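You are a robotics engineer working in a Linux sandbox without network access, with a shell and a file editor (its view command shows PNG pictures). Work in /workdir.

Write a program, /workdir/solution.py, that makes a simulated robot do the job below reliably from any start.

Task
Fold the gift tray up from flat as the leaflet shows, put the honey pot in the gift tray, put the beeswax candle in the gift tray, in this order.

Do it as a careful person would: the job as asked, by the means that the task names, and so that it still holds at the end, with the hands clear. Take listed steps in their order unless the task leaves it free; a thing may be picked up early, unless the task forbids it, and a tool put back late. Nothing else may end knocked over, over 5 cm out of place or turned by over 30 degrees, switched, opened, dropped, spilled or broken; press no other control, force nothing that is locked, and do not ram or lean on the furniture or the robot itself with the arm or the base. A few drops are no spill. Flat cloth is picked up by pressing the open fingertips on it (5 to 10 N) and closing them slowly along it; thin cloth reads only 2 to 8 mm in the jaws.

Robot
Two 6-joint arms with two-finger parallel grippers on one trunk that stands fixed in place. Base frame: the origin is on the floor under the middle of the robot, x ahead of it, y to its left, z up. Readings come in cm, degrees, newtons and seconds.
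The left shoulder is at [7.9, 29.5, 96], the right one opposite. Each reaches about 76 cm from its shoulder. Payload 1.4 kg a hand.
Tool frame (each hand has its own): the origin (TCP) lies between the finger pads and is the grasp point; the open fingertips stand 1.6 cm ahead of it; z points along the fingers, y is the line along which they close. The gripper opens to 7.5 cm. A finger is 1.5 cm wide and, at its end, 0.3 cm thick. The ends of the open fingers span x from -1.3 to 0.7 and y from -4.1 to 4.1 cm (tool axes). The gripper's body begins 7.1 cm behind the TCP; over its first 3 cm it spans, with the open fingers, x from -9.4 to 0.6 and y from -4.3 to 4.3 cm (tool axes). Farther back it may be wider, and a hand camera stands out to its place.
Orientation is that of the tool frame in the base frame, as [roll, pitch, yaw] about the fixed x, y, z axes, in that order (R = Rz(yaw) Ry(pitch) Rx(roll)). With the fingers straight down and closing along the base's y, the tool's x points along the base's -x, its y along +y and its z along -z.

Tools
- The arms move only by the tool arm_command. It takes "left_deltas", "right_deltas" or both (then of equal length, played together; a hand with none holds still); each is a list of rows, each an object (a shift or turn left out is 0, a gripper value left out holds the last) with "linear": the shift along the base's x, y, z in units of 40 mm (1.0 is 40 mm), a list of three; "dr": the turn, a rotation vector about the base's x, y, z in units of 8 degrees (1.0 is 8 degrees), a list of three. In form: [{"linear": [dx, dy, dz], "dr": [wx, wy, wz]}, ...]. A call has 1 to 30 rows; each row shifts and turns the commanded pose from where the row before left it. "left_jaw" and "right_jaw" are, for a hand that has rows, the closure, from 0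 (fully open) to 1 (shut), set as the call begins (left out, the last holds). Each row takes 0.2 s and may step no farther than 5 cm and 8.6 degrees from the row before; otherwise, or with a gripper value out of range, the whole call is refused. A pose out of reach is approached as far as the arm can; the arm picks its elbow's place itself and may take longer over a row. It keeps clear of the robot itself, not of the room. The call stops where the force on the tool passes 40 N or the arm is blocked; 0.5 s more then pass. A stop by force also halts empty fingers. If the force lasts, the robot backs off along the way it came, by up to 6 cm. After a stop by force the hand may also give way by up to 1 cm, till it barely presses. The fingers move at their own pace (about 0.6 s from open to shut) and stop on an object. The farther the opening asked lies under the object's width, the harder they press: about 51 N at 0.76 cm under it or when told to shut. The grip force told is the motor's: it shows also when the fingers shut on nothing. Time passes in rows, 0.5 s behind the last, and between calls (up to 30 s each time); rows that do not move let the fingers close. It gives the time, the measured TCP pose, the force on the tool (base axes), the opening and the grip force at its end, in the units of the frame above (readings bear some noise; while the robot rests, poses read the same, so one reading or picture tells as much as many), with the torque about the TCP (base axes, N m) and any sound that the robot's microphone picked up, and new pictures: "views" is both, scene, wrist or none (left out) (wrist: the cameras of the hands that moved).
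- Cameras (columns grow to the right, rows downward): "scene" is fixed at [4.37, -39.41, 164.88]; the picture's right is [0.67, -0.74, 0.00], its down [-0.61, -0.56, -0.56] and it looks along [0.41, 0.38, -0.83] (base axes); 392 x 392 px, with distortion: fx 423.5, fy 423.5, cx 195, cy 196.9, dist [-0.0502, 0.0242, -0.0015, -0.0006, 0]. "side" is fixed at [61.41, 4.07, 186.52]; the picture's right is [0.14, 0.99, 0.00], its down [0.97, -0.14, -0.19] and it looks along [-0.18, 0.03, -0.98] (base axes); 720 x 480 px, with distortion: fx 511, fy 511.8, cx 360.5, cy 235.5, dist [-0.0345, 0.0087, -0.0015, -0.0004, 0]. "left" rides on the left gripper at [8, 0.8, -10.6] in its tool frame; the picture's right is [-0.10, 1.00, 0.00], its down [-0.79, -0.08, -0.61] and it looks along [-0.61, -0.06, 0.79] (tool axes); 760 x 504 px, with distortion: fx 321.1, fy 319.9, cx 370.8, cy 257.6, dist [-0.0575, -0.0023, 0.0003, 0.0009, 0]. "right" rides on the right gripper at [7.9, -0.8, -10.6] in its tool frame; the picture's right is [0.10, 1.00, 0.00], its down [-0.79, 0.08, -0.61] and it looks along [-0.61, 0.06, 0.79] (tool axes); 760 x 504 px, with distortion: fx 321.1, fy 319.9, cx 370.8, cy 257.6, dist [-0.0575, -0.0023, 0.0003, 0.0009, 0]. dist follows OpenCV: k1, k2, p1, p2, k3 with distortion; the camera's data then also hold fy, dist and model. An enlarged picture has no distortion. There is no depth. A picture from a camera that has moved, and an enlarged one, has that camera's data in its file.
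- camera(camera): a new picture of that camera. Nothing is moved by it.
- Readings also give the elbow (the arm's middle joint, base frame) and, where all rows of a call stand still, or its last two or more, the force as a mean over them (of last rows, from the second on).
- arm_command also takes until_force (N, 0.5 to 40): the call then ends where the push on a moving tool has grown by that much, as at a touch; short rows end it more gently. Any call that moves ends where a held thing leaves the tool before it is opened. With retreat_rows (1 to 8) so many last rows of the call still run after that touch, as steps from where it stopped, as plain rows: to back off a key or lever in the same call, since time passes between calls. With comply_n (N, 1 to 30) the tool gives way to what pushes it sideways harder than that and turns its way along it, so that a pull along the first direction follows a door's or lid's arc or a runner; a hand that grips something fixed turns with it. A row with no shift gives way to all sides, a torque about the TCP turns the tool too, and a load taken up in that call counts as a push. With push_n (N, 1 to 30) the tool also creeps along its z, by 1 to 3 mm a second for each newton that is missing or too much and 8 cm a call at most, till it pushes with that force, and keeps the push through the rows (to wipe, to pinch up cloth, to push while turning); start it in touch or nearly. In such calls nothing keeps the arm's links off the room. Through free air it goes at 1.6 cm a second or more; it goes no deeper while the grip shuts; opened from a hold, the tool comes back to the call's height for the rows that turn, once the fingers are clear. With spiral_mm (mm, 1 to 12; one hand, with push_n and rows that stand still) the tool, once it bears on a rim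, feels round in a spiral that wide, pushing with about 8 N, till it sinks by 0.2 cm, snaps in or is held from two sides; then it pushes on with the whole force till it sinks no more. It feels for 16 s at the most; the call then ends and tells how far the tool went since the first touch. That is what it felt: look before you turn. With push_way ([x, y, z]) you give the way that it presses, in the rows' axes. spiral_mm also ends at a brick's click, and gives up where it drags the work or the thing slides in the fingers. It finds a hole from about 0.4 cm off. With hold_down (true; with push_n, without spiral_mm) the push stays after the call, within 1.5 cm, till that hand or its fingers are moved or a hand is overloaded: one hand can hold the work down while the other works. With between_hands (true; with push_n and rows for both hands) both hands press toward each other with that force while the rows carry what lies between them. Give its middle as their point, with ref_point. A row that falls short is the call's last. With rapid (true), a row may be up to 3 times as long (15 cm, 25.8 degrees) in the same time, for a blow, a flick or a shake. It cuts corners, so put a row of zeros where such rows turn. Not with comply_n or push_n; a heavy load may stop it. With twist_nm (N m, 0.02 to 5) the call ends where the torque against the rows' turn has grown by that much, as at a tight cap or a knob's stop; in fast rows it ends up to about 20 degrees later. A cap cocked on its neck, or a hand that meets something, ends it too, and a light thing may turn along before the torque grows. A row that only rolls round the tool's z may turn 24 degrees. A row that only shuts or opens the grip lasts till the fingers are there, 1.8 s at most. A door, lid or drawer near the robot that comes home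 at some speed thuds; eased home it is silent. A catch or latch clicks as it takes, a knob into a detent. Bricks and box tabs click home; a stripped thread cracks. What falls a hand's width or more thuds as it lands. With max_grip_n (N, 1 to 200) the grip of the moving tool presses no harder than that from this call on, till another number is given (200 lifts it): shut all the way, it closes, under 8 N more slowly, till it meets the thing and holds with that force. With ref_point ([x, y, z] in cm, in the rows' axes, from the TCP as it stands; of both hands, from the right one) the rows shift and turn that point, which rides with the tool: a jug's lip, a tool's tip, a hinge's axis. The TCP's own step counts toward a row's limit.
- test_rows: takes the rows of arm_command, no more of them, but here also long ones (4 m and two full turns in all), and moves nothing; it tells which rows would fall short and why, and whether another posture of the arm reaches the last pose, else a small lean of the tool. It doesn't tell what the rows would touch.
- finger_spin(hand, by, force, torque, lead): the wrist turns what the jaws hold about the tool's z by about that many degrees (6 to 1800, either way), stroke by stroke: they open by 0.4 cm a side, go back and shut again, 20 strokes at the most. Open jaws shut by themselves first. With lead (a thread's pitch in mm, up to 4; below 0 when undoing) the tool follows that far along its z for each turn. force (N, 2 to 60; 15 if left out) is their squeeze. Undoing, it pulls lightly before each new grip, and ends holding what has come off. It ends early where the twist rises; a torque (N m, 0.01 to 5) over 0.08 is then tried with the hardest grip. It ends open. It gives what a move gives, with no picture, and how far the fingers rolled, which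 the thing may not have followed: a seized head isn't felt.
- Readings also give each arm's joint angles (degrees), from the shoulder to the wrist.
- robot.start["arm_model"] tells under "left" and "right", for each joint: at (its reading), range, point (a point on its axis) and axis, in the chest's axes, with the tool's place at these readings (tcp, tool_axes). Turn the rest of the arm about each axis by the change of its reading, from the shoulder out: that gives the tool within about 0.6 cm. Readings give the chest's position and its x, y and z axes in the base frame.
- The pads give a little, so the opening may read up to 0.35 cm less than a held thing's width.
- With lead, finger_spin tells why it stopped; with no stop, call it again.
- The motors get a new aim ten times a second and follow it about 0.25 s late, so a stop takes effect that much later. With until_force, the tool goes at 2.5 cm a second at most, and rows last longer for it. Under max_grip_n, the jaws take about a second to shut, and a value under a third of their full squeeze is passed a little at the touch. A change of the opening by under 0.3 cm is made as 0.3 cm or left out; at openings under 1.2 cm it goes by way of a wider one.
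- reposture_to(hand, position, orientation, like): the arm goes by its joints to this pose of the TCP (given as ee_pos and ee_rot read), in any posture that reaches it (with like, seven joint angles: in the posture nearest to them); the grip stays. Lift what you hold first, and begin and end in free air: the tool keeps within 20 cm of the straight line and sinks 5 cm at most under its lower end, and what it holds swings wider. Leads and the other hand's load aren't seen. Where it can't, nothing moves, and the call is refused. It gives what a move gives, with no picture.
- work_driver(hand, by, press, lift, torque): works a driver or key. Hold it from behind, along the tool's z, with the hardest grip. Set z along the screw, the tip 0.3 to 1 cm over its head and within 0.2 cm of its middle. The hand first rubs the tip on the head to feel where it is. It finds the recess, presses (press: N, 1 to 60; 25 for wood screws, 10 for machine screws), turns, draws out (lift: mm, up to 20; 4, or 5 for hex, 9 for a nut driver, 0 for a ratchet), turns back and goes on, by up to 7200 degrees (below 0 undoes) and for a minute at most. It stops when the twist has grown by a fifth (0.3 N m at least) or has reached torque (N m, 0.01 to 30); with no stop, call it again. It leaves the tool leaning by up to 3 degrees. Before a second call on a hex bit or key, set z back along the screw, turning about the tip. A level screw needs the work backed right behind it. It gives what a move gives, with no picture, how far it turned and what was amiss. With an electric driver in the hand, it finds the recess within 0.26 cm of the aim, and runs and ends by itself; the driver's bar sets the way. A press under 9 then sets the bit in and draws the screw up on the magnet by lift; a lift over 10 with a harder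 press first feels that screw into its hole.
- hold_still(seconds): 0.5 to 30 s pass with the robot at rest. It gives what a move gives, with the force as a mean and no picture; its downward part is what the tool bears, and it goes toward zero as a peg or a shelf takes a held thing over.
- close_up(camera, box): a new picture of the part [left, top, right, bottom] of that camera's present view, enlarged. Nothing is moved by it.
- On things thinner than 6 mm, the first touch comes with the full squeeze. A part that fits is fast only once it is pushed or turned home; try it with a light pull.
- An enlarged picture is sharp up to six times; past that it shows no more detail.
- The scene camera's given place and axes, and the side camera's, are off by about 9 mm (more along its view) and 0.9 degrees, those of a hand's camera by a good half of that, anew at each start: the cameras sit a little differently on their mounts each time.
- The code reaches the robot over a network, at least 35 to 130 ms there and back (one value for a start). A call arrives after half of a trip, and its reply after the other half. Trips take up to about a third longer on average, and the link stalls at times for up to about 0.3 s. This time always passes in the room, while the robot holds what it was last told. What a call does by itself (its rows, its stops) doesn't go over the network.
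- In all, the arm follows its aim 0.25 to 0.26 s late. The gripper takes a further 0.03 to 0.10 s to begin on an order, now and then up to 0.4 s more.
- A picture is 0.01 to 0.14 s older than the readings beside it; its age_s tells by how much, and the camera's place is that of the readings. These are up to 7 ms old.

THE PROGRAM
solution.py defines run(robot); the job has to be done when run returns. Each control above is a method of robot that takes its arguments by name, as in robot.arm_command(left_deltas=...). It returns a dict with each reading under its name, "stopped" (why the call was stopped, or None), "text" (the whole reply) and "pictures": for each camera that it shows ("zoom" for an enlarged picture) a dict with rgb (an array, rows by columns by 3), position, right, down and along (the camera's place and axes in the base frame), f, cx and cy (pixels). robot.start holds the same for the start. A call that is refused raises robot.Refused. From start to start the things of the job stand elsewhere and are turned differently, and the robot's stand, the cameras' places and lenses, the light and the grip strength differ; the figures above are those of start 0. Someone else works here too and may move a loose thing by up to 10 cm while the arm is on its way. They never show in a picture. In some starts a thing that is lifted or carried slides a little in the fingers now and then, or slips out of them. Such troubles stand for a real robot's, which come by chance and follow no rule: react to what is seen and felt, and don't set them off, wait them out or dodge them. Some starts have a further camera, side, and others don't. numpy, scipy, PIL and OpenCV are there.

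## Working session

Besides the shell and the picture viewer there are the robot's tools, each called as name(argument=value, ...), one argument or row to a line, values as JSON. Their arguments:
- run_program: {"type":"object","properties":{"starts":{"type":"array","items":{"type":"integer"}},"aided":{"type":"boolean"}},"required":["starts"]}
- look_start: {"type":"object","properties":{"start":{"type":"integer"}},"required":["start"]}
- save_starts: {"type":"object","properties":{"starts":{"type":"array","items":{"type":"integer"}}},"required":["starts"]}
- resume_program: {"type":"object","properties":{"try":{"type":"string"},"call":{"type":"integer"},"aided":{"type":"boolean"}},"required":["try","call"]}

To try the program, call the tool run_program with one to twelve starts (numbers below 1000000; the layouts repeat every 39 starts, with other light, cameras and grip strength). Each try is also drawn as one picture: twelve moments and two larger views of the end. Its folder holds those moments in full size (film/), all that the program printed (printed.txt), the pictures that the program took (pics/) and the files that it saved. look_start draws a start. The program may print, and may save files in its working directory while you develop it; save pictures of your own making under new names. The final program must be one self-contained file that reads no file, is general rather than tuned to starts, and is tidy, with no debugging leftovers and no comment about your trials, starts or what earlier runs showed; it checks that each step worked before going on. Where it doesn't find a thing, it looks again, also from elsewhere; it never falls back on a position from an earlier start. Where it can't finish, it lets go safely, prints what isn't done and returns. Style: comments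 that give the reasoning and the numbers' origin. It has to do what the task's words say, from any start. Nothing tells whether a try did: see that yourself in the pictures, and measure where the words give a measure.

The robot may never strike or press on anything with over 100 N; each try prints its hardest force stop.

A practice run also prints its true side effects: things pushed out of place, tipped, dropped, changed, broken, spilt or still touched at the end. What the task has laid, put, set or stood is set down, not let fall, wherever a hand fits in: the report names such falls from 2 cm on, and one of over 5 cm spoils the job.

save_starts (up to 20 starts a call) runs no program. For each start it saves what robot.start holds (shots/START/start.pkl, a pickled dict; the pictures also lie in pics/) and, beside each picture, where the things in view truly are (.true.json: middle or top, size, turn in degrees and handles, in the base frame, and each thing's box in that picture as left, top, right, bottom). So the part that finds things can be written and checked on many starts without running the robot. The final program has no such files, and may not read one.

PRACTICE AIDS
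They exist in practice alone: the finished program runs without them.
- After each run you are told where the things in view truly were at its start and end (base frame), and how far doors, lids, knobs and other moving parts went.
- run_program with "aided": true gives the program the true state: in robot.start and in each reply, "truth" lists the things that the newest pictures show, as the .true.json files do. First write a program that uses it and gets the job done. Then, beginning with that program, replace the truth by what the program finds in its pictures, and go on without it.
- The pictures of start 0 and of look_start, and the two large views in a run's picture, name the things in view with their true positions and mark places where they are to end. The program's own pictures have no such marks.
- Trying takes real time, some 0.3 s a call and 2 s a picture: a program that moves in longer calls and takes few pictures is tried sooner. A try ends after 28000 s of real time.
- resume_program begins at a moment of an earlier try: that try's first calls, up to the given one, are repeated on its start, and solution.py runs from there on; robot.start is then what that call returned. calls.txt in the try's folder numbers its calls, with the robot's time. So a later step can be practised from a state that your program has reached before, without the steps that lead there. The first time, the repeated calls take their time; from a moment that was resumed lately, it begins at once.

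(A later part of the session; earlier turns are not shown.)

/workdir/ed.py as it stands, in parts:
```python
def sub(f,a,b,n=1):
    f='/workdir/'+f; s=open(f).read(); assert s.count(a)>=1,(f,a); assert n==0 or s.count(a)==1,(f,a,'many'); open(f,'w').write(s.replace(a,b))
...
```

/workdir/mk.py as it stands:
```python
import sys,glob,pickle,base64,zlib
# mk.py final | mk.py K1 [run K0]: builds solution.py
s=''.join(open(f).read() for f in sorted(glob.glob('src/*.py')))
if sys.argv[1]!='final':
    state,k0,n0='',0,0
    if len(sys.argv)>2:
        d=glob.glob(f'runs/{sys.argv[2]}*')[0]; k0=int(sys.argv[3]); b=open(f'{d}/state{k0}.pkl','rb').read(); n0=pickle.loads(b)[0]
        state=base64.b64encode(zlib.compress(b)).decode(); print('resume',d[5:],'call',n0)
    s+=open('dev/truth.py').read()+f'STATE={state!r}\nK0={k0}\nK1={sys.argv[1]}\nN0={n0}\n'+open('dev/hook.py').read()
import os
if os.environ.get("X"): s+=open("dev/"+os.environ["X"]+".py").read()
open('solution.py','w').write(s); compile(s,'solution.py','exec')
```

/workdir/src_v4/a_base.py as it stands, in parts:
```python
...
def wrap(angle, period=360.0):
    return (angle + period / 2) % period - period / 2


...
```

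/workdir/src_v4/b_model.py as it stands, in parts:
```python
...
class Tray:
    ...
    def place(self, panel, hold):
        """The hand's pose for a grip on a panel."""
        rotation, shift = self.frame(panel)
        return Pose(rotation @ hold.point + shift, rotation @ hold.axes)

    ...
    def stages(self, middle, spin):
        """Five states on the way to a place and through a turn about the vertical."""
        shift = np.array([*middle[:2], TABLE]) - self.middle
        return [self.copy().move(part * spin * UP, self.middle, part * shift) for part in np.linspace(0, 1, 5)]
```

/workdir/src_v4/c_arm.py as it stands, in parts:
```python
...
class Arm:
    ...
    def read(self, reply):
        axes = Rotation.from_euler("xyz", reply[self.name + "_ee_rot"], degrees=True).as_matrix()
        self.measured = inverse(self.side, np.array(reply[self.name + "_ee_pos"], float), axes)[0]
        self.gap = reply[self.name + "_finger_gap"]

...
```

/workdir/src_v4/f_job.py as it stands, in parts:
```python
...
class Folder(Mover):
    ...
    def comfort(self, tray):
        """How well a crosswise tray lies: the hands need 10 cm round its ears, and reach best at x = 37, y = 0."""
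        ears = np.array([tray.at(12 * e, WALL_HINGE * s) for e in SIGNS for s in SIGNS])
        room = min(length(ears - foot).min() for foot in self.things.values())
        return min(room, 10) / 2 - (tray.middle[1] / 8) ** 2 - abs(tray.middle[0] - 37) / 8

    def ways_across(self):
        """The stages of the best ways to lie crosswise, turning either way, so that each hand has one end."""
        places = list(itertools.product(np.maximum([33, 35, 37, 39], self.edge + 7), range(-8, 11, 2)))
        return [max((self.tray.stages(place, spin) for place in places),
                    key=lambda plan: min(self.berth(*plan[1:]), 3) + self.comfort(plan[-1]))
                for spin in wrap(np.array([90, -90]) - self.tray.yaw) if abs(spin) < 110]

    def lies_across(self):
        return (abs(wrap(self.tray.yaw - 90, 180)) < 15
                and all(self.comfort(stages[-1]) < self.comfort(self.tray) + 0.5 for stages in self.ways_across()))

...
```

```bash
cd /workdir && cat > /tmp/e.py <<'E'
exec(open('/workdir/ed.py').read())
sub('f_job.py','''        return (abs(wrap(self.tray.yaw - 90, 180)) < 15
                and all(self.comfort(stages[-1]) < self.comfort(self.tray) + 0.5 for stages in self.ways_across()))''',
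'''        # Dragging loosens a wall that has been set, so from then on it takes a clearly better place.
        worth = 2.0 if any(self.presses.values()) else 0.5
        return (abs(wrap(self.tray.yaw - 90, 180)) < 15
                and all(self.comfort(stages[-1]) < self.comfort(self.tray) + worth for stages in self.ways_across()))''')
E
cat ed.py; python3 /tmp/e.py; grep -n "worth = " src/f_job.py; python3 mk.py 45; cat dev/hook.py
```

```text
def sub(f,a,b,n=1):
    f='/workdir/'+f; s=open(f).read(); assert s.count(a)>=1,(f,a); assert n==0 or s.count(a)==1,(f,a,'many'); open(f,'w').write(s.replace(a,b))
def between(f,a,b,new):
    f='/workdir/'+f; s=open(f).read(); i=s.index(a); j=s.index(b,i) if b else len(s); open(f,'w').write(s[:i]+new+s[j:])

# ======== development hook
import pickle,time,traceback,base64,zlib
from PIL import Image
OUT=open('out.txt','w'); LOG=[]
def say(*a): print(*a,file=OUT,flush=True)
class Proxy:
    def __init__(s,robot): s._r=robot; s.start=robot.start; s.Refused=robot.Refused; s.n=N0; s.truth=robot.start.get('truth'); s.clock=robot.start.get('clock',0); s.log('start',{},robot.start)
    def log(s,name,kw,r):
        d={k:v for k,v in r.items() if k!='pictures'}
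        d['cams']={c:{a:b for a,b in p.items() if a!='rgb'} for c,p in r.get('pictures',{}).items()}
        for c,p in r.get('pictures',{}).items(): Image.fromarray(p['rgb']).save(f'p{s.n:03d}_{c}.png',compress_level=1)
        d['call']=name; d['kw']=kw; d['n']=s.n; s.last=r
        if r.get('pictures') and 'truth' in r: s.truth=r['truth']
        s.clock=r.get('clock',s.clock); LOG.append(d)
        with open('log.pkl','ab') as f: pickle.dump(d,f)
    def __getattr__(s,name):
        def f(**kw):
            try: r=getattr(s._r,name)(**kw)
            except s.Refused as e: say('REFUSED',name,e); raise
            s.n+=1; s.log(name,kw,r)
            if name=='test_rows' and 'short' in r['text']: say('   test',r['text'][:5],r['text'][r['text'].find('('):][:70])
            x=[f'{k}={v}' for k,v in r.items() if ('reach' in k or 'heard' in k or k=='stopped') and v]
            if x: say('   !!',s.n,x)
            return r
        return f
def st(t):
    f=lambda k:'/'.join('%d'%round(t[h]) if t[h]==t[h] else '?' for h in HINGES if h[0] in k)
    s=t.state; return (f'({s[0]:.1f},{s[1]:.1f},{s[2]-74:.1f}) l{np.round(s[3])+0:.0f},{np.round(s[4])+0:.0f} y{s[5]:.1f} W{f("wall")} E{f("ear")} O{f(("outer","top","inner"))}').replace(' E0/0/0/0','').replace(' O0/0/0/0/0/0','').replace(' l0,0','').replace(' W0/0','')
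def install(job):
    P=job.robot; fit0=Tracker.fit; move0=Mover.move; choose0=Mover.choose
    def fit(self,arm,view,joints,*a,**k):
        pre=pickle.dumps(([x.__dict__ for x in self.arms],self.tray.state,self.spread,arm.name,joints,a,k,{x:y for x,y in view.__dict__.items() if np.size(y)<20}))
        ok=fit0(self,arm,view,joints,*a,**k); fit.n+=1
        open(f'f{fit.n:03d}.pkl','wb').write(pre); Image.fromarray(view.rgb).save(f'f{fit.n:03d}.png',compress_level=1)
        Image.fromarray(draw(view,self.tray)).save(f'o{fit.n:03d}.jpg',quality=85)
        T=st(true_tray(P.truth,self.tray)) if P.truth else ''
        say(f'{P.n} fit{fit.n}',arm.name[0],'ok' if ok else 'BAD','%d/%d m%.0f'%(self.quality[1],self.quality[0],self.quality[2]),st(self.tray),*(['| T',T] if T!=fit.T else [])); fit.T=T
        return ok
    fit.n=0; fit.T=''; Tracker.fit=fit
    def move(self,paths,*a,**k):
        try: return move0(self,paths,*a,**k)
        finally:
            who=traceback.extract_stack(limit=6); who=[w for w in who[:-1] if w.name not in('go','grip','travel','pinch','nudge')][-1]
            for arm in {**paths,**(k.get('gaps') or {})}:
                e=inverse(arm.side,*arm.sent)[0]-arm.measured
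                say(f'{P.n} t{P.clock:.0f} {who.name}:{who.lineno}',arm.name[0],','.join('%.1f'%x for x in arm.aim.point-[0,0,74]),'off',','.join('%.1f'%x for x in arm.pose.point-arm.aim.point),'%.0f°'%length(turn_vector(arm.pose.axes@arm.aim.axes.T)),'gap',arm.gap,*(['%.0fN'%P.last[arm.name+'_finger_force']] if arm.gap>0.5 and P.last.get(arm.name+'_finger_force',0)>1 else []),*(['F',np.round(arm.force)] if arm.force.any() else []))
                with open('lag.pkl','ab') as f: pickle.dump((arm.name,arm.planned,arm.way,e,arm.force,k.get('pace',1),k.get('rest',0),who.name,who.lineno),f)
    Mover.move=move
    def choose(self,options,what,*a,**k):
        options=list(options); r=choose0(self,options,what,*a,**k); sc=[o[0] for o in options if o[1] is r[0]]
        say('   choose',what,len(options),'best %.1f took %.1f'%(max(o[0] for o in options),sc[0]),[x for x in r[1:] if isinstance(x,(tuple,int,float))],*[f'{arm.name[0]} cam{angle_of(*p[-1].axes[:2,0]):.0f} tilt{np.degrees(np.arccos(-p[-1].axes[2,2])):.0f} way{angle_of(*p[-1].axes[:2,2]):.0f}' for arm,p in r[0].items()]); return r
    Mover.choose=choose
    notice0=Mover.notice
    def notice(self,*a,**k):
        t=time.time(); r=notice0(self,*a,**k); T={t['name']:t.get('centre') for t in P.truth or []}
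        say('   notice',*[f"{n[0]}{'' if n in r else '?'} {f[:2]} T{T.get(n)}" for n,f in self.things.items()],'%.1fs'%(time.time()-t)); return r
    Mover.notice=notice
    def peek(self,arm):
        self.robot.camera(camera=self.other(arm).name)
        ends=[self.tray.local(arm.pose.point+k*arm.gap/2*arm.pose.axes[:,1]) for k in (1,-1)]
        say('   peek',P.n,'tips',*['%.1f,%.1f,%.1f'%tuple(x) for x in sorted(ends,key=lambda x:abs(x[0]))],st(true_tray(P.truth,self.tray)).replace('nan','?') if P.truth else '')
    Mover.peek=peek
def checkpoint(job,k):
    d={a:b for a,b in job.__dict__.items() if a!='robot'}
    open(f'state{k}.pkl','wb').write(pickle.dumps((job.robot.n,flat(d)))); say(f'=== step {k} call {job.robot.n} t{job.robot.clock:.0f}')
def flat(d):
    T=d['tracker']; r={k:v for k,v in d.items() if k not in('arms','tracker','tray')}
    return dict(rest=r,arms=[a.__dict__ for a in d['arms']],tray=T.tray.state,spread=T.spread)
def run(robot):
    P=Proxy(robot)
    if STATE:
        s=pickle.loads(zlib.decompress(base64.b64decode(STATE)))[1]; job=Job.__new__(Job); job.robot=P; job.__dict__.update(presses={1:0,-1:0},tries=collections.Counter(),clicked=set(),placed={},variety=1.0,dice=np.random.default_rng(0),outcomes=[{}]); job.arms=[Arm.__new__(Arm) for _ in range(2)]
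        for a,d in zip(job.arms,s['arms']): a.__dict__.update(d)
        job.tracker=Tracker(job.arms); job.tray=job.tracker.tray; job.tray.state[:]=s['tray']; job.tracker.spread=s['spread']; job.__dict__.update(s['rest']); job.placed=job.placed or {}
    else: job=Job(P)
    install(job)
    attempt0=Job.attempt; count=[K0]
    class Done(Exception): pass
    def attempt(self,action,*args):
        rev=action.__name__=='review'
        if not rev:
            checkpoint(job,count[0])
            if count[0]>=K1: raise Done
            count[0]+=1; tag=[x for x in args if isinstance(x,(int,str))]; say('>>>',action.__name__,tag)
        def f(*a):
            try: action(*a)
            except Failed as e:
                w=[x for x in traceback.extract_tb(e.__traceback__) if x.name not in('f','move','go','nudge','grip')]
                say('FAILED',e,*[f'{x.name}:{x.lineno}' for x in w]); raise
        f.__name__=action.__name__
        r=attempt0(self,f,*args)
        if rev and r or job.edge is None: say('<<<',st(job.tray),'| T',st(true_tray(P.truth,job.tray)) if P.truth else '','edge %.1f'%(job.edge or 0))
        return r
    Job.attempt=attempt
    try: job.work(); checkpoint(job,count[0]); print('finished after',count[0],'steps'); say('FINISHED')
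    except Done: print('reached step',count[0])
    except Exception as e:
        say(traceback.format_exc()); print('GAVE UP in step',count[0]-1,e)
Traceback (most recent call last):
  File "/tmp/e.py", line 2, in <module>
    sub('f_job.py','''        return (abs(wrap(self.tray.yaw - 90, 180)) < 15
    ~~~^^^^^^^^^^^^^^^^^^^^^^^^^^^^^^^^^^^^^^^^^^^^^^^^^^^^^^^^^^^^^^^^^^^^^^
                    and all(self.comfort(stages[-1]) < self.comfort(self.tray) + 0.5 for stages in self.ways_across()))''',
                    ^^^^^^^^^^^^^^^^^^^^^^^^^^^^^^^^^^^^^^^^^^^^^^^^^^^^^^^^^^^^^^^^^^^^^^^^^^^^^^^^^^^^^^^^^^^^^^^^^^^^^^^
    ...<2 lines>...
            return (abs(wrap(self.tray.yaw - 90, 180)) < 15
            ^^^^^^^^^^^^^^^^^^^^^^^^^^^^^^^^^^^^^^^^^^^^^^^
                    and all(self.comfort(stages[-1]) < self.comfort(self.tray) + worth for stages in self.ways_across()))''')
                    ^^^^^^^^^^^^^^^^^^^^^^^^^^^^^^^^^^^^^^^^^^^^^^^^^^^^^^^^^^^^^^^^^^^^^^^^^^^^^^^^^^^^^^^^^^^^^^^^^^^^^^^^^
  File "<string>", line 2, in sub
FileNotFoundError: [Errno 2] No such file or directory: '/workdir/f_job.py'
```

```bash
cd /workdir && sed -i "s#sub('f_job.py'#sub('src/f_job.py'#" /tmp/e.py && python3 /tmp/e.py; grep -n "worth = " src/f_job.py; python3 mk.py 45
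```

```text
378:        worth = 2.0 if any(self.presses.values()) else 0.5
```

run_program(
  starts=[2,16,22,27,30,32,35,36],
  aided=true,
)

```text
start 2: the program ran to its end; ended at 786 s after 454 calls; force stops 0; side effects: none; picture: runs/062_start2/film.png
truly, at the start (base frame, cm): gift tray middle [33.9, 6.9, 74.1], turned -105.0 degrees; honey pot middle [45.4, 44.2, 77.2], turned -106.0 degrees; gift tray inside top [34.3, 6.8, 74.3], turned -105.0 degrees; beeswax candle middle [41.1, -25.5, 76.7], turned -105.0 degrees; gift tray right wall top middle [30.2, -7.1, 74.1], turned to -0.0 degrees (shut 90.0, open 0.0); gift tray right inner wall middle [29.5, -9.9, 74.1], turned to -0.0 degrees (shut 90.0, open 0.0); gift tray left wall top middle [37.7, 20.9, 74.1], turned to -0.0 degrees (shut 90.0, open 0.0); gift tray right outer wall middle [31.0, -4.2, 74.1], turned to 0.0 degrees (shut 90.0, open 0.0); gift tray left outer wall middle [36.9, 18.1, 74.1], turned to 0.0 degrees (shut 90.0, open 0.0); gift tray left inner wall middle [38.4, 23.8, 74.1], turned to -0.0 degrees (shut 90.0, open 0.0); gift tray left front ear middle [28.9, 19.6, 74.1], turned to -0.0 degrees (shut 90.0, open 0.0); gift tray right back ear middle [39.0, -5.8, 74.1], turned to -0.0 degrees (shut 90.0, open 0.0); gift tray right front ear middle [23.2, -1.6, 74.1], turned to -0.0 degrees (shut 90.0, open 0.0); gift tray left back ear middle [44.7, 15.4, 74.1], turned to 0.0 degrees (shut 90.0, open 0.0); gift tray front wall middle [25.9, 9.1, 74.1], turned to -0.0 degrees (shut 90.0, open 0.0); gift tray back wall middle [42.0, 4.8, 74.1], turned to -0.0 degrees (shut 90.0, open 0.0)
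truly, at the end (base frame, cm): gift tray middle [38.0, 1.3, 74.1], turned -92.0 degrees; honey pot middle [38.2, 4.9, 77.5], turned 138.0 degrees; gift tray inside top [38.4, 1.3, 74.3], turned -92.0 degrees; beeswax candle middle [37.9, -2.1, 77.0], turned -105.0 degrees; gift tray right wall top middle [37.7, -7.2, 79.5], turned to 87.3 degrees (shut 90.0, open 0.0); gift tray left wall top middle [38.3, 9.9, 79.5], turned to 86.3 degrees (shut 90.0, open 0.0); gift tray right outer wall middle [37.7, -7.5, 76.8], turned to 89.5 degrees (shut 90.0, open 0.0); gift tray right inner wall middle [37.8, -6.8, 76.9], turned to 91.9 degrees (shut 90.0, open 0.0); gift tray left outer wall middle [38.3, 10.2, 76.8], turned to 89.5 degrees (shut 90.0, open 0.0); gift tray right front ear middle [34.5, -7.1, 76.7], turned to 89.5 degrees (shut 90.0, open 0.0); gift tray left inner wall middle [38.3, 9.5, 76.9], turned to 92.9 degrees (shut 90.0, open 0.0); gift tray left front ear middle [35.1, 10.0, 76.7], turned to 89.5 degrees (shut 90.0, open 0.0); gift tray right back ear middle [40.9, -7.3, 76.7], turned to 89.5 degrees (shut 90.0, open 0.0); gift tray left back ear middle [41.5, 9.7, 76.7], turned to 89.5 degrees (shut 90.0, open 0.0); gift tray front wall middle [32.4, 1.5, 76.8], turned to 89.4 degrees (shut 90.0, open 0.0); gift tray back wall middle [43.7, 1.2, 76.8], turned to 89.4 degrees (shut 90.0, open 0.0)
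truly, parts that move: gift tray right wall top turns from 90 (shut) to 0 (open) degrees: -0 at the start, -2.2 to 99.9 on the way, 87.3 at the end; gift tray right inner wall turns from 90 (shut) to 0 (open) degrees: -0 at the start, -0 to 111.3 on the way, 91.9 at the end; gift tray left wall top turns from 90 (shut) to 0 (open) degrees: -0 at the start, -0 to 99.7 on the way, 86.3 at the end; gift tray right outer wall turns from 90 (shut) to 0 (open) degrees: 0 at the start, -3.9 to 90.5 on the way, 89.5 at the end; gift tray left outer wall turns from 90 (shut) to 0 (open) degrees: 0 at the start, -0.1 to 90.5 on the way, 89.5 at the end; gift tray left inner wall turns from 90 (shut) to 0 (open) degrees: -0 at the start, -0 to 110.8 on the way, 92.9 at the end; gift tray left front ear turns from 90 (shut) to 0 (open) degrees: -0 at the start, -32.7 to 155.7 on the way, 89.5 at the end; gift tray right back ear turns from 90 (shut) to 0 (open) degrees: -0 at the start, -62 to 154.8 on the way, 89.5 at the end
finished after 22 steps

start 16: the program ran to its end; ended at 953 s after 548 calls; force stops 1, the hardest at 40 N; side effects: none; picture: runs/062_start16/film.png
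truly, at the start (base frame, cm): gift tray middle [39.2, 3.5, 74.1], turned 82.0 degrees; honey pot middle [43.7, 39.5, 77.2], turned -59.0 degrees; gift tray inside top [38.8, 3.6, 74.3], turned 82.0 degrees; beeswax candle middle [41.6, -22.6, 76.7], turned -75.0 degrees; gift tray left back ear middle [29.5, -6.2, 74.1], turned to 0.0 degrees (shut 90.0, open 0.0); gift tray left outer wall middle [37.5, -7.9, 74.1], turned to 0.0 degrees (shut 90.0, open 0.0); gift tray left wall top middle [37.1, -10.8, 74.1], turned to -0.0 degrees (shut 90.0, open 0.0); gift tray back wall middle [30.9, 4.7, 74.1], turned to -0.0 degrees (shut 90.0, open 0.0); gift tray left inner wall middle [36.7, -13.7, 74.1], turned to -0.0 degrees (shut 90.0, open 0.0); gift tray right back ear middle [32.6, 15.5, 74.1], turned to -0.0 degrees (shut 90.0, open 0.0); gift tray right outer wall middle [40.8, 14.9, 74.1], turned to 0.0 degrees (shut 90.0, open 0.0); gift tray right wall top middle [41.2, 17.9, 74.1], turned to -0.0 degrees (shut 90.0, open 0.0); gift tray right inner wall middle [41.6, 20.8, 74.1], turned to -0.0 degrees (shut 90.0, open 0.0); gift tray left front ear middle [45.7, -8.5, 74.1], turned to -0.0 degrees (shut 90.0, open 0.0); gift tray front wall middle [47.4, 2.4, 74.1], turned to -0.0 degrees (shut 90.0, open 0.0); gift tray right front ear middle [48.8, 13.2, 74.1], turned to -0.0 degrees (shut 90.0, open 0.0)
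truly, at the end (base frame, cm): gift tray middle [37.2, 4.4, 74.1], turned 88.0 degrees; honey pot middle [37.6, 7.9, 77.5], turned 1.0 degrees; gift tray inside top [36.8, 4.4, 74.3], turned 88.0 degrees; beeswax candle middle [37.0, 0.7, 77.0], turned 42.0 degrees; gift tray left wall top middle [36.8, -4.1, 79.5], turned to 87.5 degrees (shut 90.0, open 0.0); gift tray right wall top middle [37.5, 12.9, 79.4], turned to 90.2 degrees (shut 90.0, open 0.0); gift tray right outer wall middle [37.5, 13.3, 76.8], turned to 89.4 degrees (shut 90.0, open 0.0); gift tray left outer wall middle [36.8, -4.4, 76.8], turned to 89.5 degrees (shut 90.0, open 0.0); gift tray left inner wall middle [36.8, -3.7, 76.9], turned to 91.7 degrees (shut 90.0, open 0.0); gift tray right back ear middle [34.3, 13.1, 76.7], turned to 89.5 degrees (shut 90.0, open 0.0); gift tray right inner wall middle [37.5, 12.6, 76.8], turned to 89.1 degrees (shut 90.0, open 0.0); gift tray left back ear middle [33.6, -3.9, 76.7], turned to 89.5 degrees (shut 90.0, open 0.0); gift tray left front ear middle [40.0, -4.2, 76.7], turned to 89.5 degrees (shut 90.0, open 0.0); gift tray back wall middle [31.5, 4.7, 76.8], turned to 89.4 degrees (shut 90.0, open 0.0); gift tray front wall middle [42.8, 4.2, 76.8], turned to 89.4 degrees (shut 90.0, open 0.0); gift tray leaflet middle [70.3, 1.4, 87.3], turned -99.0 degrees
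truly, parts that move: gift tray left back ear turns from 90 (shut) to 0 (open) degrees: 0 at the start, -69.7 to 156.4 on the way, 89.5 at the end; gift tray left outer wall turns from 90 (shut) to 0 (open) degrees: 0 at the start, -3.8 to 90.5 on the way, 89.5 at the end; gift tray left wall top turns from 90 (shut) to 0 (open) degrees: -0 at the start, -0.1 to 99.9 on the way, 87.5 at the end; gift tray back wall turns from 90 (shut) to 0 (open) degrees: -0 at the start, -0 to 158.2 on the way, 89.4 at the end; gift tray left inner wall turns from 90 (shut) to 0 (open) degrees: -0 at the start, -0 to 106.3 on the way, 91.7 at the end; gift tray right back ear turns from 90 (shut) to 0 (open) degrees: -0 at the start, -69.7 to 155.8 on the way, 89.5 at the end; gift tray right outer wall turns from 90 (shut) to 0 (open) degrees: 0 at the start, -0.1 to 90.6 on the way, 89.4 at the end; gift tray right wall top turns from 90 (shut) to 0 (open) degrees: -0 at the start, -0 to 99.9 on the way, 90.2 at the end
set_wall: a move ended early (stopped in row 16 (right hand): the force on the tool passed its limit at 40 N (the readings are from after the stop); the commanded pose is now the measured one)
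fold_ear: no posture was found to fold an ear
fold_ear: no posture was found to fold an ear
put_in: a move ended early (stopped in row 6 (right hand): the held thing left the tool; the commanded pose is now the measured one)
finished after 28 steps

start 22: the program ran to its end; ended at 897 s after 493 calls; force stops 0; side effects: none; picture: runs/062_start22/film.png
truly, at the start (base frame, cm): gift tray middle [36.8, 7.5, 74.1], turned -69.0 degrees; honey pot middle [43.9, 33.1, 77.2], turned -82.0 degrees; gift tray inside top [37.1, 7.7, 74.3], turned -69.0 degrees; beeswax candle middle [45.3, -28.9, 76.7], turned -82.0 degrees; gift tray left inner wall middle [30.5, 23.8, 74.1], turned to -0.0 degrees (shut 90.0, open 0.0); gift tray left wall top middle [31.5, 21.0, 74.1], turned to -0.0 degrees (shut 90.0, open 0.0); gift tray left outer wall middle [32.6, 18.3, 74.1], turned to 0.0 degrees (shut 90.0, open 0.0); gift tray left back ear middle [40.4, 20.7, 74.1], turned to 0.0 degrees (shut 90.0, open 0.0); gift tray left front ear middle [25.2, 14.8, 74.1], turned to -0.0 degrees (shut 90.0, open 0.0); gift tray right inner wall middle [43.1, -8.7, 74.1], turned to -0.0 degrees (shut 90.0, open 0.0); gift tray right front ear middle [33.1, -5.6, 74.1], turned to -0.0 degrees (shut 90.0, open 0.0)
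truly, at the end (base frame, cm): gift tray middle [37.0, 2.3, 74.1], turned 91.0 degrees; honey pot middle [37.2, 5.8, 77.5], turned -162.0 degrees; gift tray inside top [36.6, 2.3, 74.3], turned 91.0 degrees; beeswax candle middle [37.2, -1.1, 77.0], turned -63.0 degrees; gift tray left wall top middle [37.1, -6.2, 79.4], turned to 89.2 degrees (shut 90.0, open 0.0); gift tray right wall top middle [36.8, 10.9, 79.5], turned to 87.2 degrees (shut 90.0, open 0.0); gift tray left outer wall middle [37.2, -6.5, 76.8], turned to 89.5 degrees (shut 90.0, open 0.0); gift tray right outer wall middle [36.8, 11.2, 76.8], turned to 89.5 degrees (shut 90.0, open 0.0); gift tray left inner wall middle [37.1, -5.8, 76.8], turned to 90.0 degrees (shut 90.0, open 0.0); gift tray left back ear middle [33.9, -6.2, 76.7], turned to 89.5 degrees (shut 90.0, open 0.0); gift tray right inner wall middle [36.8, 10.5, 76.9], turned to 92.0 degrees (shut 90.0, open 0.0); gift tray right back ear middle [33.6, 10.8, 76.7], turned to 89.5 degrees (shut 90.0, open 0.0); gift tray left front ear middle [40.3, -6.1, 76.7], turned to 89.5 degrees (shut 90.0, open 0.0); gift tray right front ear middle [40.0, 10.9, 76.7], turned to 89.5 degrees (shut 90.0, open 0.0); gift tray back wall middle [31.3, 2.2, 76.8], turned to 89.4 degrees (shut 90.0, open 0.0); gift tray front wall middle [42.6, 2.5, 76.8], turned to 89.4 degrees (shut 90.0, open 0.0)
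truly, parts that move: gift tray left inner wall turns from 90 (shut) to 0 (open) degrees: -0 at the start, -0.1 to 104.8 on the way, 90 at the end; gift tray left wall top turns from 90 (shut) to 0 (open) degrees: -0 at the start, -0 to 99.9 on the way, 89.2 at the end; gift tray left outer wall turns from 90 (shut) to 0 (open) degrees: 0 at the start, -4.4 to 90.6 on the way, 89.5 at the end; gift tray left back ear turns from 90 (shut) to 0 (open) degrees: 0 at the start, -70.2 to 156.7 on the way, 89.5 at the end; gift tray left front ear turns from 90 (shut) to 0 (open) degrees: -0 at the start, -42.5 to 155.2 on the way, 89.5 at the end; gift tray right inner wall turns from 90 (shut) to 0 (open) degrees: -0 at the start, -0 to 110.1 on the way, 92 at the end; gift tray right front ear turns from 90 (shut) to 0 (open) degrees: -0 at the start, -49.6 to 155 on the way, 89.5 at the end; gift tray back wall turns from 90 (shut) to 0 (open) degrees: -0 at the start, -0 to 158.4 on the way, 89.4 at the end
fold_ear: no posture was found to fold an ear
fold_ear: no posture was found to fold an ear
finished after 26 steps

start 27: the program ran to its end; ended at 785 s after 431 calls; force stops 0; side effects: none; picture: runs/062_start27/film.png
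truly, at the start (base frame, cm): gift tray middle [39.5, 12.2, 74.1], turned 60.0 degrees; honey pot middle [43.9, 43.5, 77.2], turned -124.0 degrees; gift tray inside top [39.2, 12.4, 74.3], turned 60.0 degrees; beeswax candle middle [45.2, -18.2, 76.7], turned -66.0 degrees; gift tray left inner wall middle [30.8, -2.9, 74.1], turned to -0.0 degrees (shut 90.0, open 0.0); gift tray left wall top middle [32.3, -0.3, 74.1], turned to -0.0 degrees (shut 90.0, open 0.0); gift tray left outer wall middle [33.8, 2.2, 74.1], turned to 0.0 degrees (shut 90.0, open 0.0); gift tray left back ear middle [27.0, 6.8, 74.1], turned to 0.0 degrees (shut 90.0, open 0.0); gift tray left front ear middle [41.1, -1.4, 74.1], turned to -0.0 degrees (shut 90.0, open 0.0); gift tray back wall middle [32.4, 16.4, 74.1], turned to -0.0 degrees (shut 90.0, open 0.0); gift tray front wall middle [46.7, 8.0, 74.1], turned to -0.0 degrees (shut 90.0, open 0.0); gift tray right back ear middle [38.0, 25.8, 74.1], turned to -0.0 degrees (shut 90.0, open 0.0); gift tray right outer wall middle [45.3, 22.1, 74.1], turned to 0.0 degrees (shut 90.0, open 0.0); gift tray right front ear middle [52.1, 17.6, 74.1], turned to -0.0 degrees (shut 90.0, open 0.0); gift tray right wall top middle [46.8, 24.7, 74.1], turned to -0.0 degrees (shut 90.0, open 0.0); gift tray right inner wall middle [48.3, 27.2, 74.1], turned to -0.0 degrees (shut 90.0, open 0.0)
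truly, at the end (base frame, cm): gift tray middle [34.5, 2.0, 74.1], turned 97.0 degrees; honey pot middle [34.1, 4.9, 77.5], turned 136.0 degrees; gift tray inside top [34.1, 1.9, 74.3], turned 97.0 degrees; beeswax candle middle [35.1, -1.7, 77.0], turned 14.0 degrees; gift tray right wall top middle [33.5, 10.4, 79.5], turned to 86.5 degrees (shut 90.0, open 0.0); gift tray left wall top middle [35.6, -6.5, 79.5], turned to 88.5 degrees (shut 90.0, open 0.0); gift tray right outer wall middle [33.4, 10.8, 76.8], turned to 89.5 degrees (shut 90.0, open 0.0); gift tray right inner wall middle [33.5, 10.1, 76.9], turned to 92.7 degrees (shut 90.0, open 0.0); gift tray right front ear middle [36.6, 10.8, 76.7], turned to 89.5 degrees (shut 90.0, open 0.0); gift tray left back ear middle [32.4, -6.9, 76.7], turned to 89.5 degrees (shut 90.0, open 0.0); gift tray left outer wall middle [35.6, -6.8, 76.8], turned to 89.5 degrees (shut 90.0, open 0.0); gift tray right back ear middle [30.3, 10.0, 76.7], turned to 89.5 degrees (shut 90.0, open 0.0); gift tray left inner wall middle [35.5, -6.1, 76.9], turned to 90.7 degrees (shut 90.0, open 0.0); gift tray left front ear middle [38.7, -6.1, 76.7], turned to 89.5 degrees (shut 90.0, open 0.0); gift tray back wall middle [28.9, 1.3, 76.8], turned to 89.4 degrees (shut 90.0, open 0.0); gift tray front wall middle [40.1, 2.7, 76.8], turned to 90.1 degrees (shut 90.0, open 0.0)
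truly, parts that move: gift tray left inner wall turns from 90 (shut) to 0 (open) degrees: -0 at the start, -0 to 106.3 on the way, 90.7 at the end; gift tray left wall top turns from 90 (shut) to 0 (open) degrees: -0 at the start, -0 to 99.5 on the way, 88.5 at the end; gift tray left outer wall turns from 90 (shut) to 0 (open) degrees: 0 at the start, -4 to 90.6 on the way, 89.5 at the end; gift tray left back ear turns from 90 (shut) to 0 (open) degrees: 0 at the start, -28.8 to 155.4 on the way, 89.5 at the end; gift tray left front ear turns from 90 (shut) to 0 (open) degrees: -0 at the start, -75 to 156.6 on the way, 89.5 at the end; gift tray back wall turns from 90 (shut) to 0 (open) degrees: -0 at the start, -0 to 147.1 on the way, 89.4 at the end; gift tray front wall turns from 90 (shut) to 0 (open) degrees: -0 at the start, -0 to 159.9 on the way, 90.1 at the end; gift tray right back ear turns from 90 (shut) to 0 (open) degrees: -0 at the start, -28.8 to 156.3 on the way, 89.5 at the end
raise_end: a move ended early (left hand out of reach, approached as far as the arm can)
finished after 21 steps

start 30: the program ran to its end; ended at 765 s after 425 calls; force stops 0; side effects: none; picture: runs/062_start30/film.png
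truly, at the start (base frame, cm): gift tray middle [50.4, -11.3, 74.1], turned 76.0 degrees; honey pot middle [53.4, 24.1, 77.2], turned -93.0 degrees; gift tray inside top [50.0, -11.2, 74.3], turned 76.0 degrees; beeswax candle middle [52.1, -37.4, 76.7], turned -56.0 degrees; gift tray left inner wall middle [46.2, -28.2, 74.1], turned to -0.0 degrees (shut 90.0, open 0.0); gift tray left wall top middle [46.9, -25.3, 74.1], turned to -0.0 degrees (shut 90.0, open 0.0); gift tray left back ear middle [39.8, -19.9, 74.1], turned to 0.0 degrees (shut 90.0, open 0.0); gift tray left outer wall middle [47.6, -22.4, 74.1], turned to 0.0 degrees (shut 90.0, open 0.0)
truly, at the end (base frame, cm): gift tray middle [37.6, 0.3, 74.1], turned 88.0 degrees; honey pot middle [37.8, 4.2, 77.5], turned -152.0 degrees; gift tray inside top [37.2, 0.4, 74.3], turned 88.0 degrees; beeswax candle middle [37.6, -3.0, 77.0], turned -56.0 degrees; gift tray left wall top middle [37.3, -8.2, 79.5], turned to 88.1 degrees (shut 90.0, open 0.0); gift tray right wall top middle [38.0, 8.9, 79.5], turned to 87.9 degrees (shut 90.0, open 0.0); gift tray left outer wall middle [37.3, -8.5, 76.8], turned to 89.5 degrees (shut 90.0, open 0.0); gift tray left inner wall middle [37.3, -7.8, 76.9], turned to 91.1 degrees (shut 90.0, open 0.0); gift tray left back ear middle [34.1, -8.1, 76.7], turned to 89.5 degrees (shut 90.0, open 0.0); gift tray left front ear middle [40.5, -8.3, 76.7], turned to 89.5 degrees (shut 90.0, open 0.0); gift tray right outer wall middle [38.0, 9.2, 76.8], turned to 89.5 degrees (shut 90.0, open 0.0); gift tray right inner wall middle [37.9, 8.5, 76.9], turned to 91.3 degrees (shut 90.0, open 0.0); gift tray right back ear middle [34.8, 9.0, 76.7], turned to 89.5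 degrees (shut 90.0, open 0.0); gift tray right front ear middle [41.2, 8.7, 76.7], turned to 89.5 degrees (shut 90.0, open 0.0); gift tray back wall middle [32.0, 0.5, 76.8], turned to 89.4 degrees (shut 90.0, open 0.0); gift tray front wall middle [43.3, 0.1, 76.8], turned to 89.4 degrees (shut 90.0, open 0.0)
truly, parts that move: gift tray left inner wall turns from 90 (shut) to 0 (open) degrees: -0 at the start, -0 to 106.2 on the way, 91.1 at the end; gift tray left wall top turns from 90 (shut) to 0 (open) degrees: -0 at the start, -0 to 99.8 on the way, 88.1 at the end; gift tray left back ear turns from 90 (shut) to 0 (open) degrees: 0 at the start, -43.8 to 156.4 on the way, 89.5 at the end; gift tray left outer wall turns from 90 (shut) to 0 (open) degrees: 0 at the start, -4.4 to 90.5 on the way, 89.5 at the end; gift tray left front ear turns from 90 (shut) to 0 (open) degrees: -0 at the start, -31.4 to 150.5 on the way, 89.5 at the end; gift tray back wall turns from 90 (shut) to 0 (open) degrees: -0 at the start, -0.1 to 150.9 on the way, 89.4 at the end; gift tray front wall turns from 90 (shut) to 0 (open) degrees: -0 at the start, -0 to 147.8 on the way, 89.4 at the end; gift tray right back ear turns from 90 (shut) to 0 (open) degrees: -0 at the start, -43.8 to 156 on the way, 89.5 at the end
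finished after 21 steps

start 32: the program ran to its end; ended at 742 s after 418 calls; force stops 0; side effects: none; picture: runs/062_start32/film.png
truly, at the start (base frame, cm): gift tray middle [44.1, 11.6, 74.1], turned -62.0 degrees; honey pot middle [45.1, 37.0, 77.2], turned -72.0 degrees; gift tray inside top [44.4, 11.8, 74.3], turned -62.0 degrees; beeswax candle middle [50.4, -27.2, 76.7], turned -104.0 degrees; gift tray left front ear middle [31.7, 17.4, 74.1], turned to -0.0 degrees (shut 90.0, open 0.0); gift tray left outer wall middle [38.7, 21.8, 74.1], turned to 0.0 degrees (shut 90.0, open 0.0); gift tray left wall top middle [37.3, 24.4, 74.1], turned to -0.0 degrees (shut 90.0, open 0.0); gift tray front wall middle [36.8, 7.7, 74.1], turned to -0.0 degrees (shut 90.0, open 0.0); gift tray left inner wall middle [35.9, 27.0, 74.1], turned to -0.0 degrees (shut 90.0, open 0.0); gift tray left back ear middle [46.1, 25.1, 74.1], turned to 0.0 degrees (shut 90.0, open 0.0); gift tray back wall middle [51.4, 15.5, 74.1], turned to -0.0 degrees (shut 90.0, open 0.0); gift tray right front ear middle [42.0, -1.9, 74.1], turned to -0.0 degrees (shut 90.0, open 0.0); gift tray right outer wall middle [49.5, 1.5, 74.1], turned to 0.0 degrees (shut 90.0, open 0.0); gift tray right wall top middle [50.9, -1.2, 74.1], turned to -0.0 degrees (shut 90.0, open 0.0); gift tray right back ear middle [56.5, 5.8, 74.1], turned to -0.0 degrees (shut 90.0, open 0.0); gift tray right inner wall middle [52.3, -3.7, 74.1], turned to -0.0 degrees (shut 90.0, open 0.0)
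truly, at the end (base frame, cm): gift tray middle [34.8, 0.1, 74.1], turned 79.0 degrees; honey pot middle [35.4, 3.3, 77.5], turned -172.0 degrees; gift tray inside top [34.4, 0.1, 74.3], turned 79.0 degrees; beeswax candle middle [34.0, -4.2, 77.0], turned -24.0 degrees; gift tray left wall top middle [33.2, -8.3, 79.5], turned to 86.5 degrees (shut 90.0, open 0.0); gift tray right wall top middle [36.4, 8.4, 79.4], turned to 91.2 degrees (shut 90.0, open 0.0); gift tray left outer wall middle [33.2, -8.6, 76.8], turned to 89.5 degrees (shut 90.0, open 0.0); gift tray right back ear middle [33.2, 9.0, 76.7], turned to 89.5 degrees (shut 90.0, open 0.0); gift tray left inner wall middle [33.3, -7.9, 76.9], turned to 92.7 degrees (shut 90.0, open 0.0); gift tray left front ear middle [36.4, -8.9, 76.7], turned to 89.5 degrees (shut 90.0, open 0.0); gift tray right outer wall middle [36.5, 8.8, 76.8], turned to 89.5 degrees (shut 90.0, open 0.0); gift tray right inner wall middle [36.3, 8.1, 76.8], turned to 88.0 degrees (shut 90.0, open 0.0); gift tray left back ear middle [30.1, -7.7, 76.7], turned to 89.5 degrees (shut 90.0, open 0.0); gift tray right front ear middle [39.5, 7.8, 76.7], turned to 89.5 degrees (shut 90.0, open 0.0); gift tray back wall middle [29.2, 1.1, 76.8], turned to 89.4 degrees (shut 90.0, open 0.0); gift tray front wall middle [40.4, -1.0, 76.8], turned to 89.4 degrees (shut 90.0, open 0.0)
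truly, parts that move: gift tray left front ear turns from 90 (shut) to 0 (open) degrees: -0 at the start, -48.1 to 155.8 on the way, 89.5 at the end; gift tray left outer wall turns from 90 (shut) to 0 (open) degrees: 0 at the start, -4 to 90.5 on the way, 89.5 at the end; gift tray left wall top turns from 90 (shut) to 0 (open) degrees: -0 at the start, -0 to 99.8 on the way, 86.5 at the end; gift tray front wall turns from 90 (shut) to 0 (open) degrees: -0 at the start, -0.1 to 151.7 on the way, 89.4 at the end; gift tray left inner wall turns from 90 (shut) to 0 (open) degrees: -0 at the start, -0 to 110.8 on the way, 92.7 at the end; gift tray left back ear turns from 90 (shut) to 0 (open) degrees: 0 at the start, -68.9 to 156.3 on the way, 89.5 at the end; gift tray back wall turns from 90 (shut) to 0 (open) degrees: -0 at the start, -0 to 158.1 on the way, 89.4 at the end; gift tray right front ear turns from 90 (shut) to 0 (open) degrees: -0 at the start, -42.3 to 147.9 on the way, 89.5 at the end
finished after 20 steps

start 35: the program ran to its end; ended at 845 s after 487 calls; force stops 0; side effects: none; picture: runs/062_start35/film.png
truly, at the start (base frame, cm): gift tray middle [47.6, -7.3, 74.1], turned 116.0 degrees; honey pot middle [55.1, 28.8, 77.2], turned -89.0 degrees; gift tray inside top [47.3, -7.5, 74.3], turned 116.0 degrees; beeswax candle middle [54.1, -31.2, 76.7], turned -95.0 degrees; gift tray left back ear middle [45.0, -20.7, 74.1], turned to 0.0 degrees (shut 90.0, open 0.0); gift tray right inner wall middle [40.0, 8.4, 74.1], turned to -0.0 degrees (shut 90.0, open 0.0); gift tray left inner wall middle [55.2, -23.0, 74.1], turned to -0.0 degrees (shut 90.0, open 0.0)
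truly, at the end (base frame, cm): gift tray middle [34.0, 1.4, 74.1], turned -95.0 degrees; honey pot middle [34.2, 4.8, 77.5], turned 170.0 degrees; gift tray inside top [34.4, 1.3, 74.3], turned -95.0 degrees; beeswax candle middle [33.7, -2.2, 77.0], turned -16.0 degrees; gift tray right wall top middle [33.3, -7.1, 79.5], turned to 87.6 degrees (shut 90.0, open 0.0); gift tray left wall top middle [34.7, 9.8, 79.5], turned to 88.4 degrees (shut 90.0, open 0.0); gift tray right outer wall middle [33.3, -7.5, 76.8], turned to 89.5 degrees (shut 90.0, open 0.0); gift tray right inner wall middle [33.3, -6.8, 76.9], turned to 91.6 degrees (shut 90.0, open 0.0); gift tray left outer wall middle [34.8, 10.2, 76.8], turned to 89.4 degrees (shut 90.0, open 0.0); gift tray right back ear middle [36.5, -7.4, 76.7], turned to 89.5 degrees (shut 90.0, open 0.0); gift tray left front ear middle [31.5, 10.1, 76.7], turned to 89.5 degrees (shut 90.0, open 0.0); gift tray right front ear middle [30.1, -6.9, 76.7], turned to 89.5 degrees (shut 90.0, open 0.0); gift tray left inner wall middle [34.7, 9.5, 76.9], turned to 90.8 degrees (shut 90.0, open 0.0); gift tray left back ear middle [37.9, 9.6, 76.7], turned to 89.5 degrees (shut 90.0, open 0.0); gift tray front wall middle [28.3, 1.8, 76.8], turned to 89.4 degrees (shut 90.0, open 0.0); gift tray back wall middle [39.7, 0.9, 76.8], turned to 89.4 degrees (shut 90.0, open 0.0)
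truly, parts that move: gift tray left back ear turns from 90 (shut) to 0 (open) degrees: 0 at the start, -42.1 to 149.8 on the way, 89.5 at the end; gift tray right inner wall turns from 90 (shut) to 0 (open) degrees: -0 at the start, -0 to 108.2 on the way, 91.6 at the end; gift tray left inner wall turns from 90 (shut) to 0 (open) degrees: -0 at the start, -0 to 106 on the way, 90.8 at the end; gift tray back wall turns from 90 (shut) to 0 (open) degrees: -0 at the start, -0 to 151.9 on the way, 89.4 at the end; gift tray left wall top turns from 90 (shut) to 0 (open) degrees: -0 at the start, -0 to 99.9 on the way, 88.4 at the end; gift tray left outer wall turns from 90 (shut) to 0 (open) degrees: 0 at the start, -0.2 to 90.6 on the way, 89.4 at the end; gift tray right wall top turns from 90 (shut) to 0 (open) degrees: -0 at the start, -0 to 99.9 on the way, 87.6 at the end; gift tray right front ear turns from 90 (shut) to 0 (open) degrees: -0 at the start, -68.3 to 156.8 on the way, 89.5 at the end
first_wall: the wall's edge was not seen
finished after 24 steps

start 36: the program ran to its end; ended at 789 s after 442 calls; force stops 0; side effects: none; picture: runs/062_start36/film.png
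truly, at the start (base frame, cm): gift tray middle [45.1, -12.2, 74.1], turned -87.0 degrees; honey pot middle [48.5, 26.5, 77.2], turned -60.0 degrees; gift tray inside top [45.5, -12.2, 74.3], turned -87.0 degrees; beeswax candle middle [43.7, -36.8, 76.7], turned -116.0 degrees; gift tray right front ear middle [37.6, -23.6, 74.1], turned to -0.0 degrees (shut 90.0, open 0.0); gift tray right inner wall middle [46.2, -29.6, 74.1], turned to -0.0 degrees (shut 90.0, open 0.0); gift tray right wall top middle [46.0, -26.6, 74.1], turned to -0.0 degrees (shut 90.0, open 0.0); gift tray right outer wall middle [45.8, -23.7, 74.1], turned to 0.0 degrees (shut 90.0, open 0.0); gift tray left inner wall middle [44.1, 5.2, 74.1], turned to -0.0 degrees (shut 90.0, open 0.0)
truly, at the end (base frame, cm): gift tray middle [37.4, 0.0, 74.1], turned 89.0 degrees; honey pot middle [37.7, 3.2, 77.5], turned -61.0 degrees; gift tray inside top [37.0, 0.0, 74.3], turned 89.0 degrees; beeswax candle middle [37.3, -3.7, 77.0], turned -115.0 degrees; gift tray left wall top middle [37.3, -8.5, 79.5], turned to 87.1 degrees (shut 90.0, open 0.0); gift tray right wall top middle [37.5, 8.5, 79.4], turned to 89.6 degrees (shut 90.0, open 0.0); gift tray left outer wall middle [37.3, -8.8, 76.8], turned to 89.5 degrees (shut 90.0, open 0.0); gift tray left inner wall middle [37.3, -8.1, 76.9], turned to 92.1 degrees (shut 90.0, open 0.0); gift tray left back ear middle [34.1, -8.5, 76.7], turned to 89.5 degrees (shut 90.0, open 0.0); gift tray left front ear middle [40.5, -8.5, 76.7], turned to 89.5 degrees (shut 90.0, open 0.0); gift tray right outer wall middle [37.5, 8.9, 76.8], turned to 89.5 degrees (shut 90.0, open 0.0); gift tray right inner wall middle [37.5, 8.1, 76.8], turned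 to 89.6 degrees (shut 90.0, open 0.0); gift tray right back ear middle [34.3, 8.6, 76.7], turned to 89.5 degrees (shut 90.0, open 0.0); gift tray right front ear middle [40.7, 8.5, 76.7], turned to 89.5 degrees (shut 90.0, open 0.0); gift tray back wall middle [31.8, 0.1, 76.8], turned to 89.4 degrees (shut 90.0, open 0.0); gift tray front wall middle [43.1, -0.1, 76.8], turned to 89.7 degrees (shut 90.0, open 0.0)
truly, parts that move: gift tray right front ear turns from 90 (shut) to 0 (open) degrees: -0 at the start, -54 to 153 on the way, 89.5 at the end; gift tray right inner wall turns from 90 (shut) to 0 (open) degrees: -0 at the start, -0 to 112.8 on the way, 89.6 at the end; gift tray right wall top turns from 90 (shut) to 0 (open) degrees: -0 at the start, -0 to 99.9 on the way, 89.6 at the end; gift tray right outer wall turns from 90 (shut) to 0 (open) degrees: 0 at the start, 0 to 90.5 on the way, 89.5 at the end; gift tray left inner wall turns from 90 (shut) to 0 (open) degrees: -0 at the start, -0 to 111.1 on the way, 92.1 at the end; gift tray front wall turns from 90 (shut) to 0 (open) degrees: -0 at the start, -0 to 154.8 on the way, 89.7 at the end; gift tray right back ear turns from 90 (shut) to 0 (open) degrees: -0 at the start, -64.3 to 156 on the way, 89.5 at the end; gift tray back wall turns from 90 (shut) to 0 (open) degrees: -0 at the start, -0.1 to 156.8 on the way, 89.4 at the end
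finished after 22 steps
```

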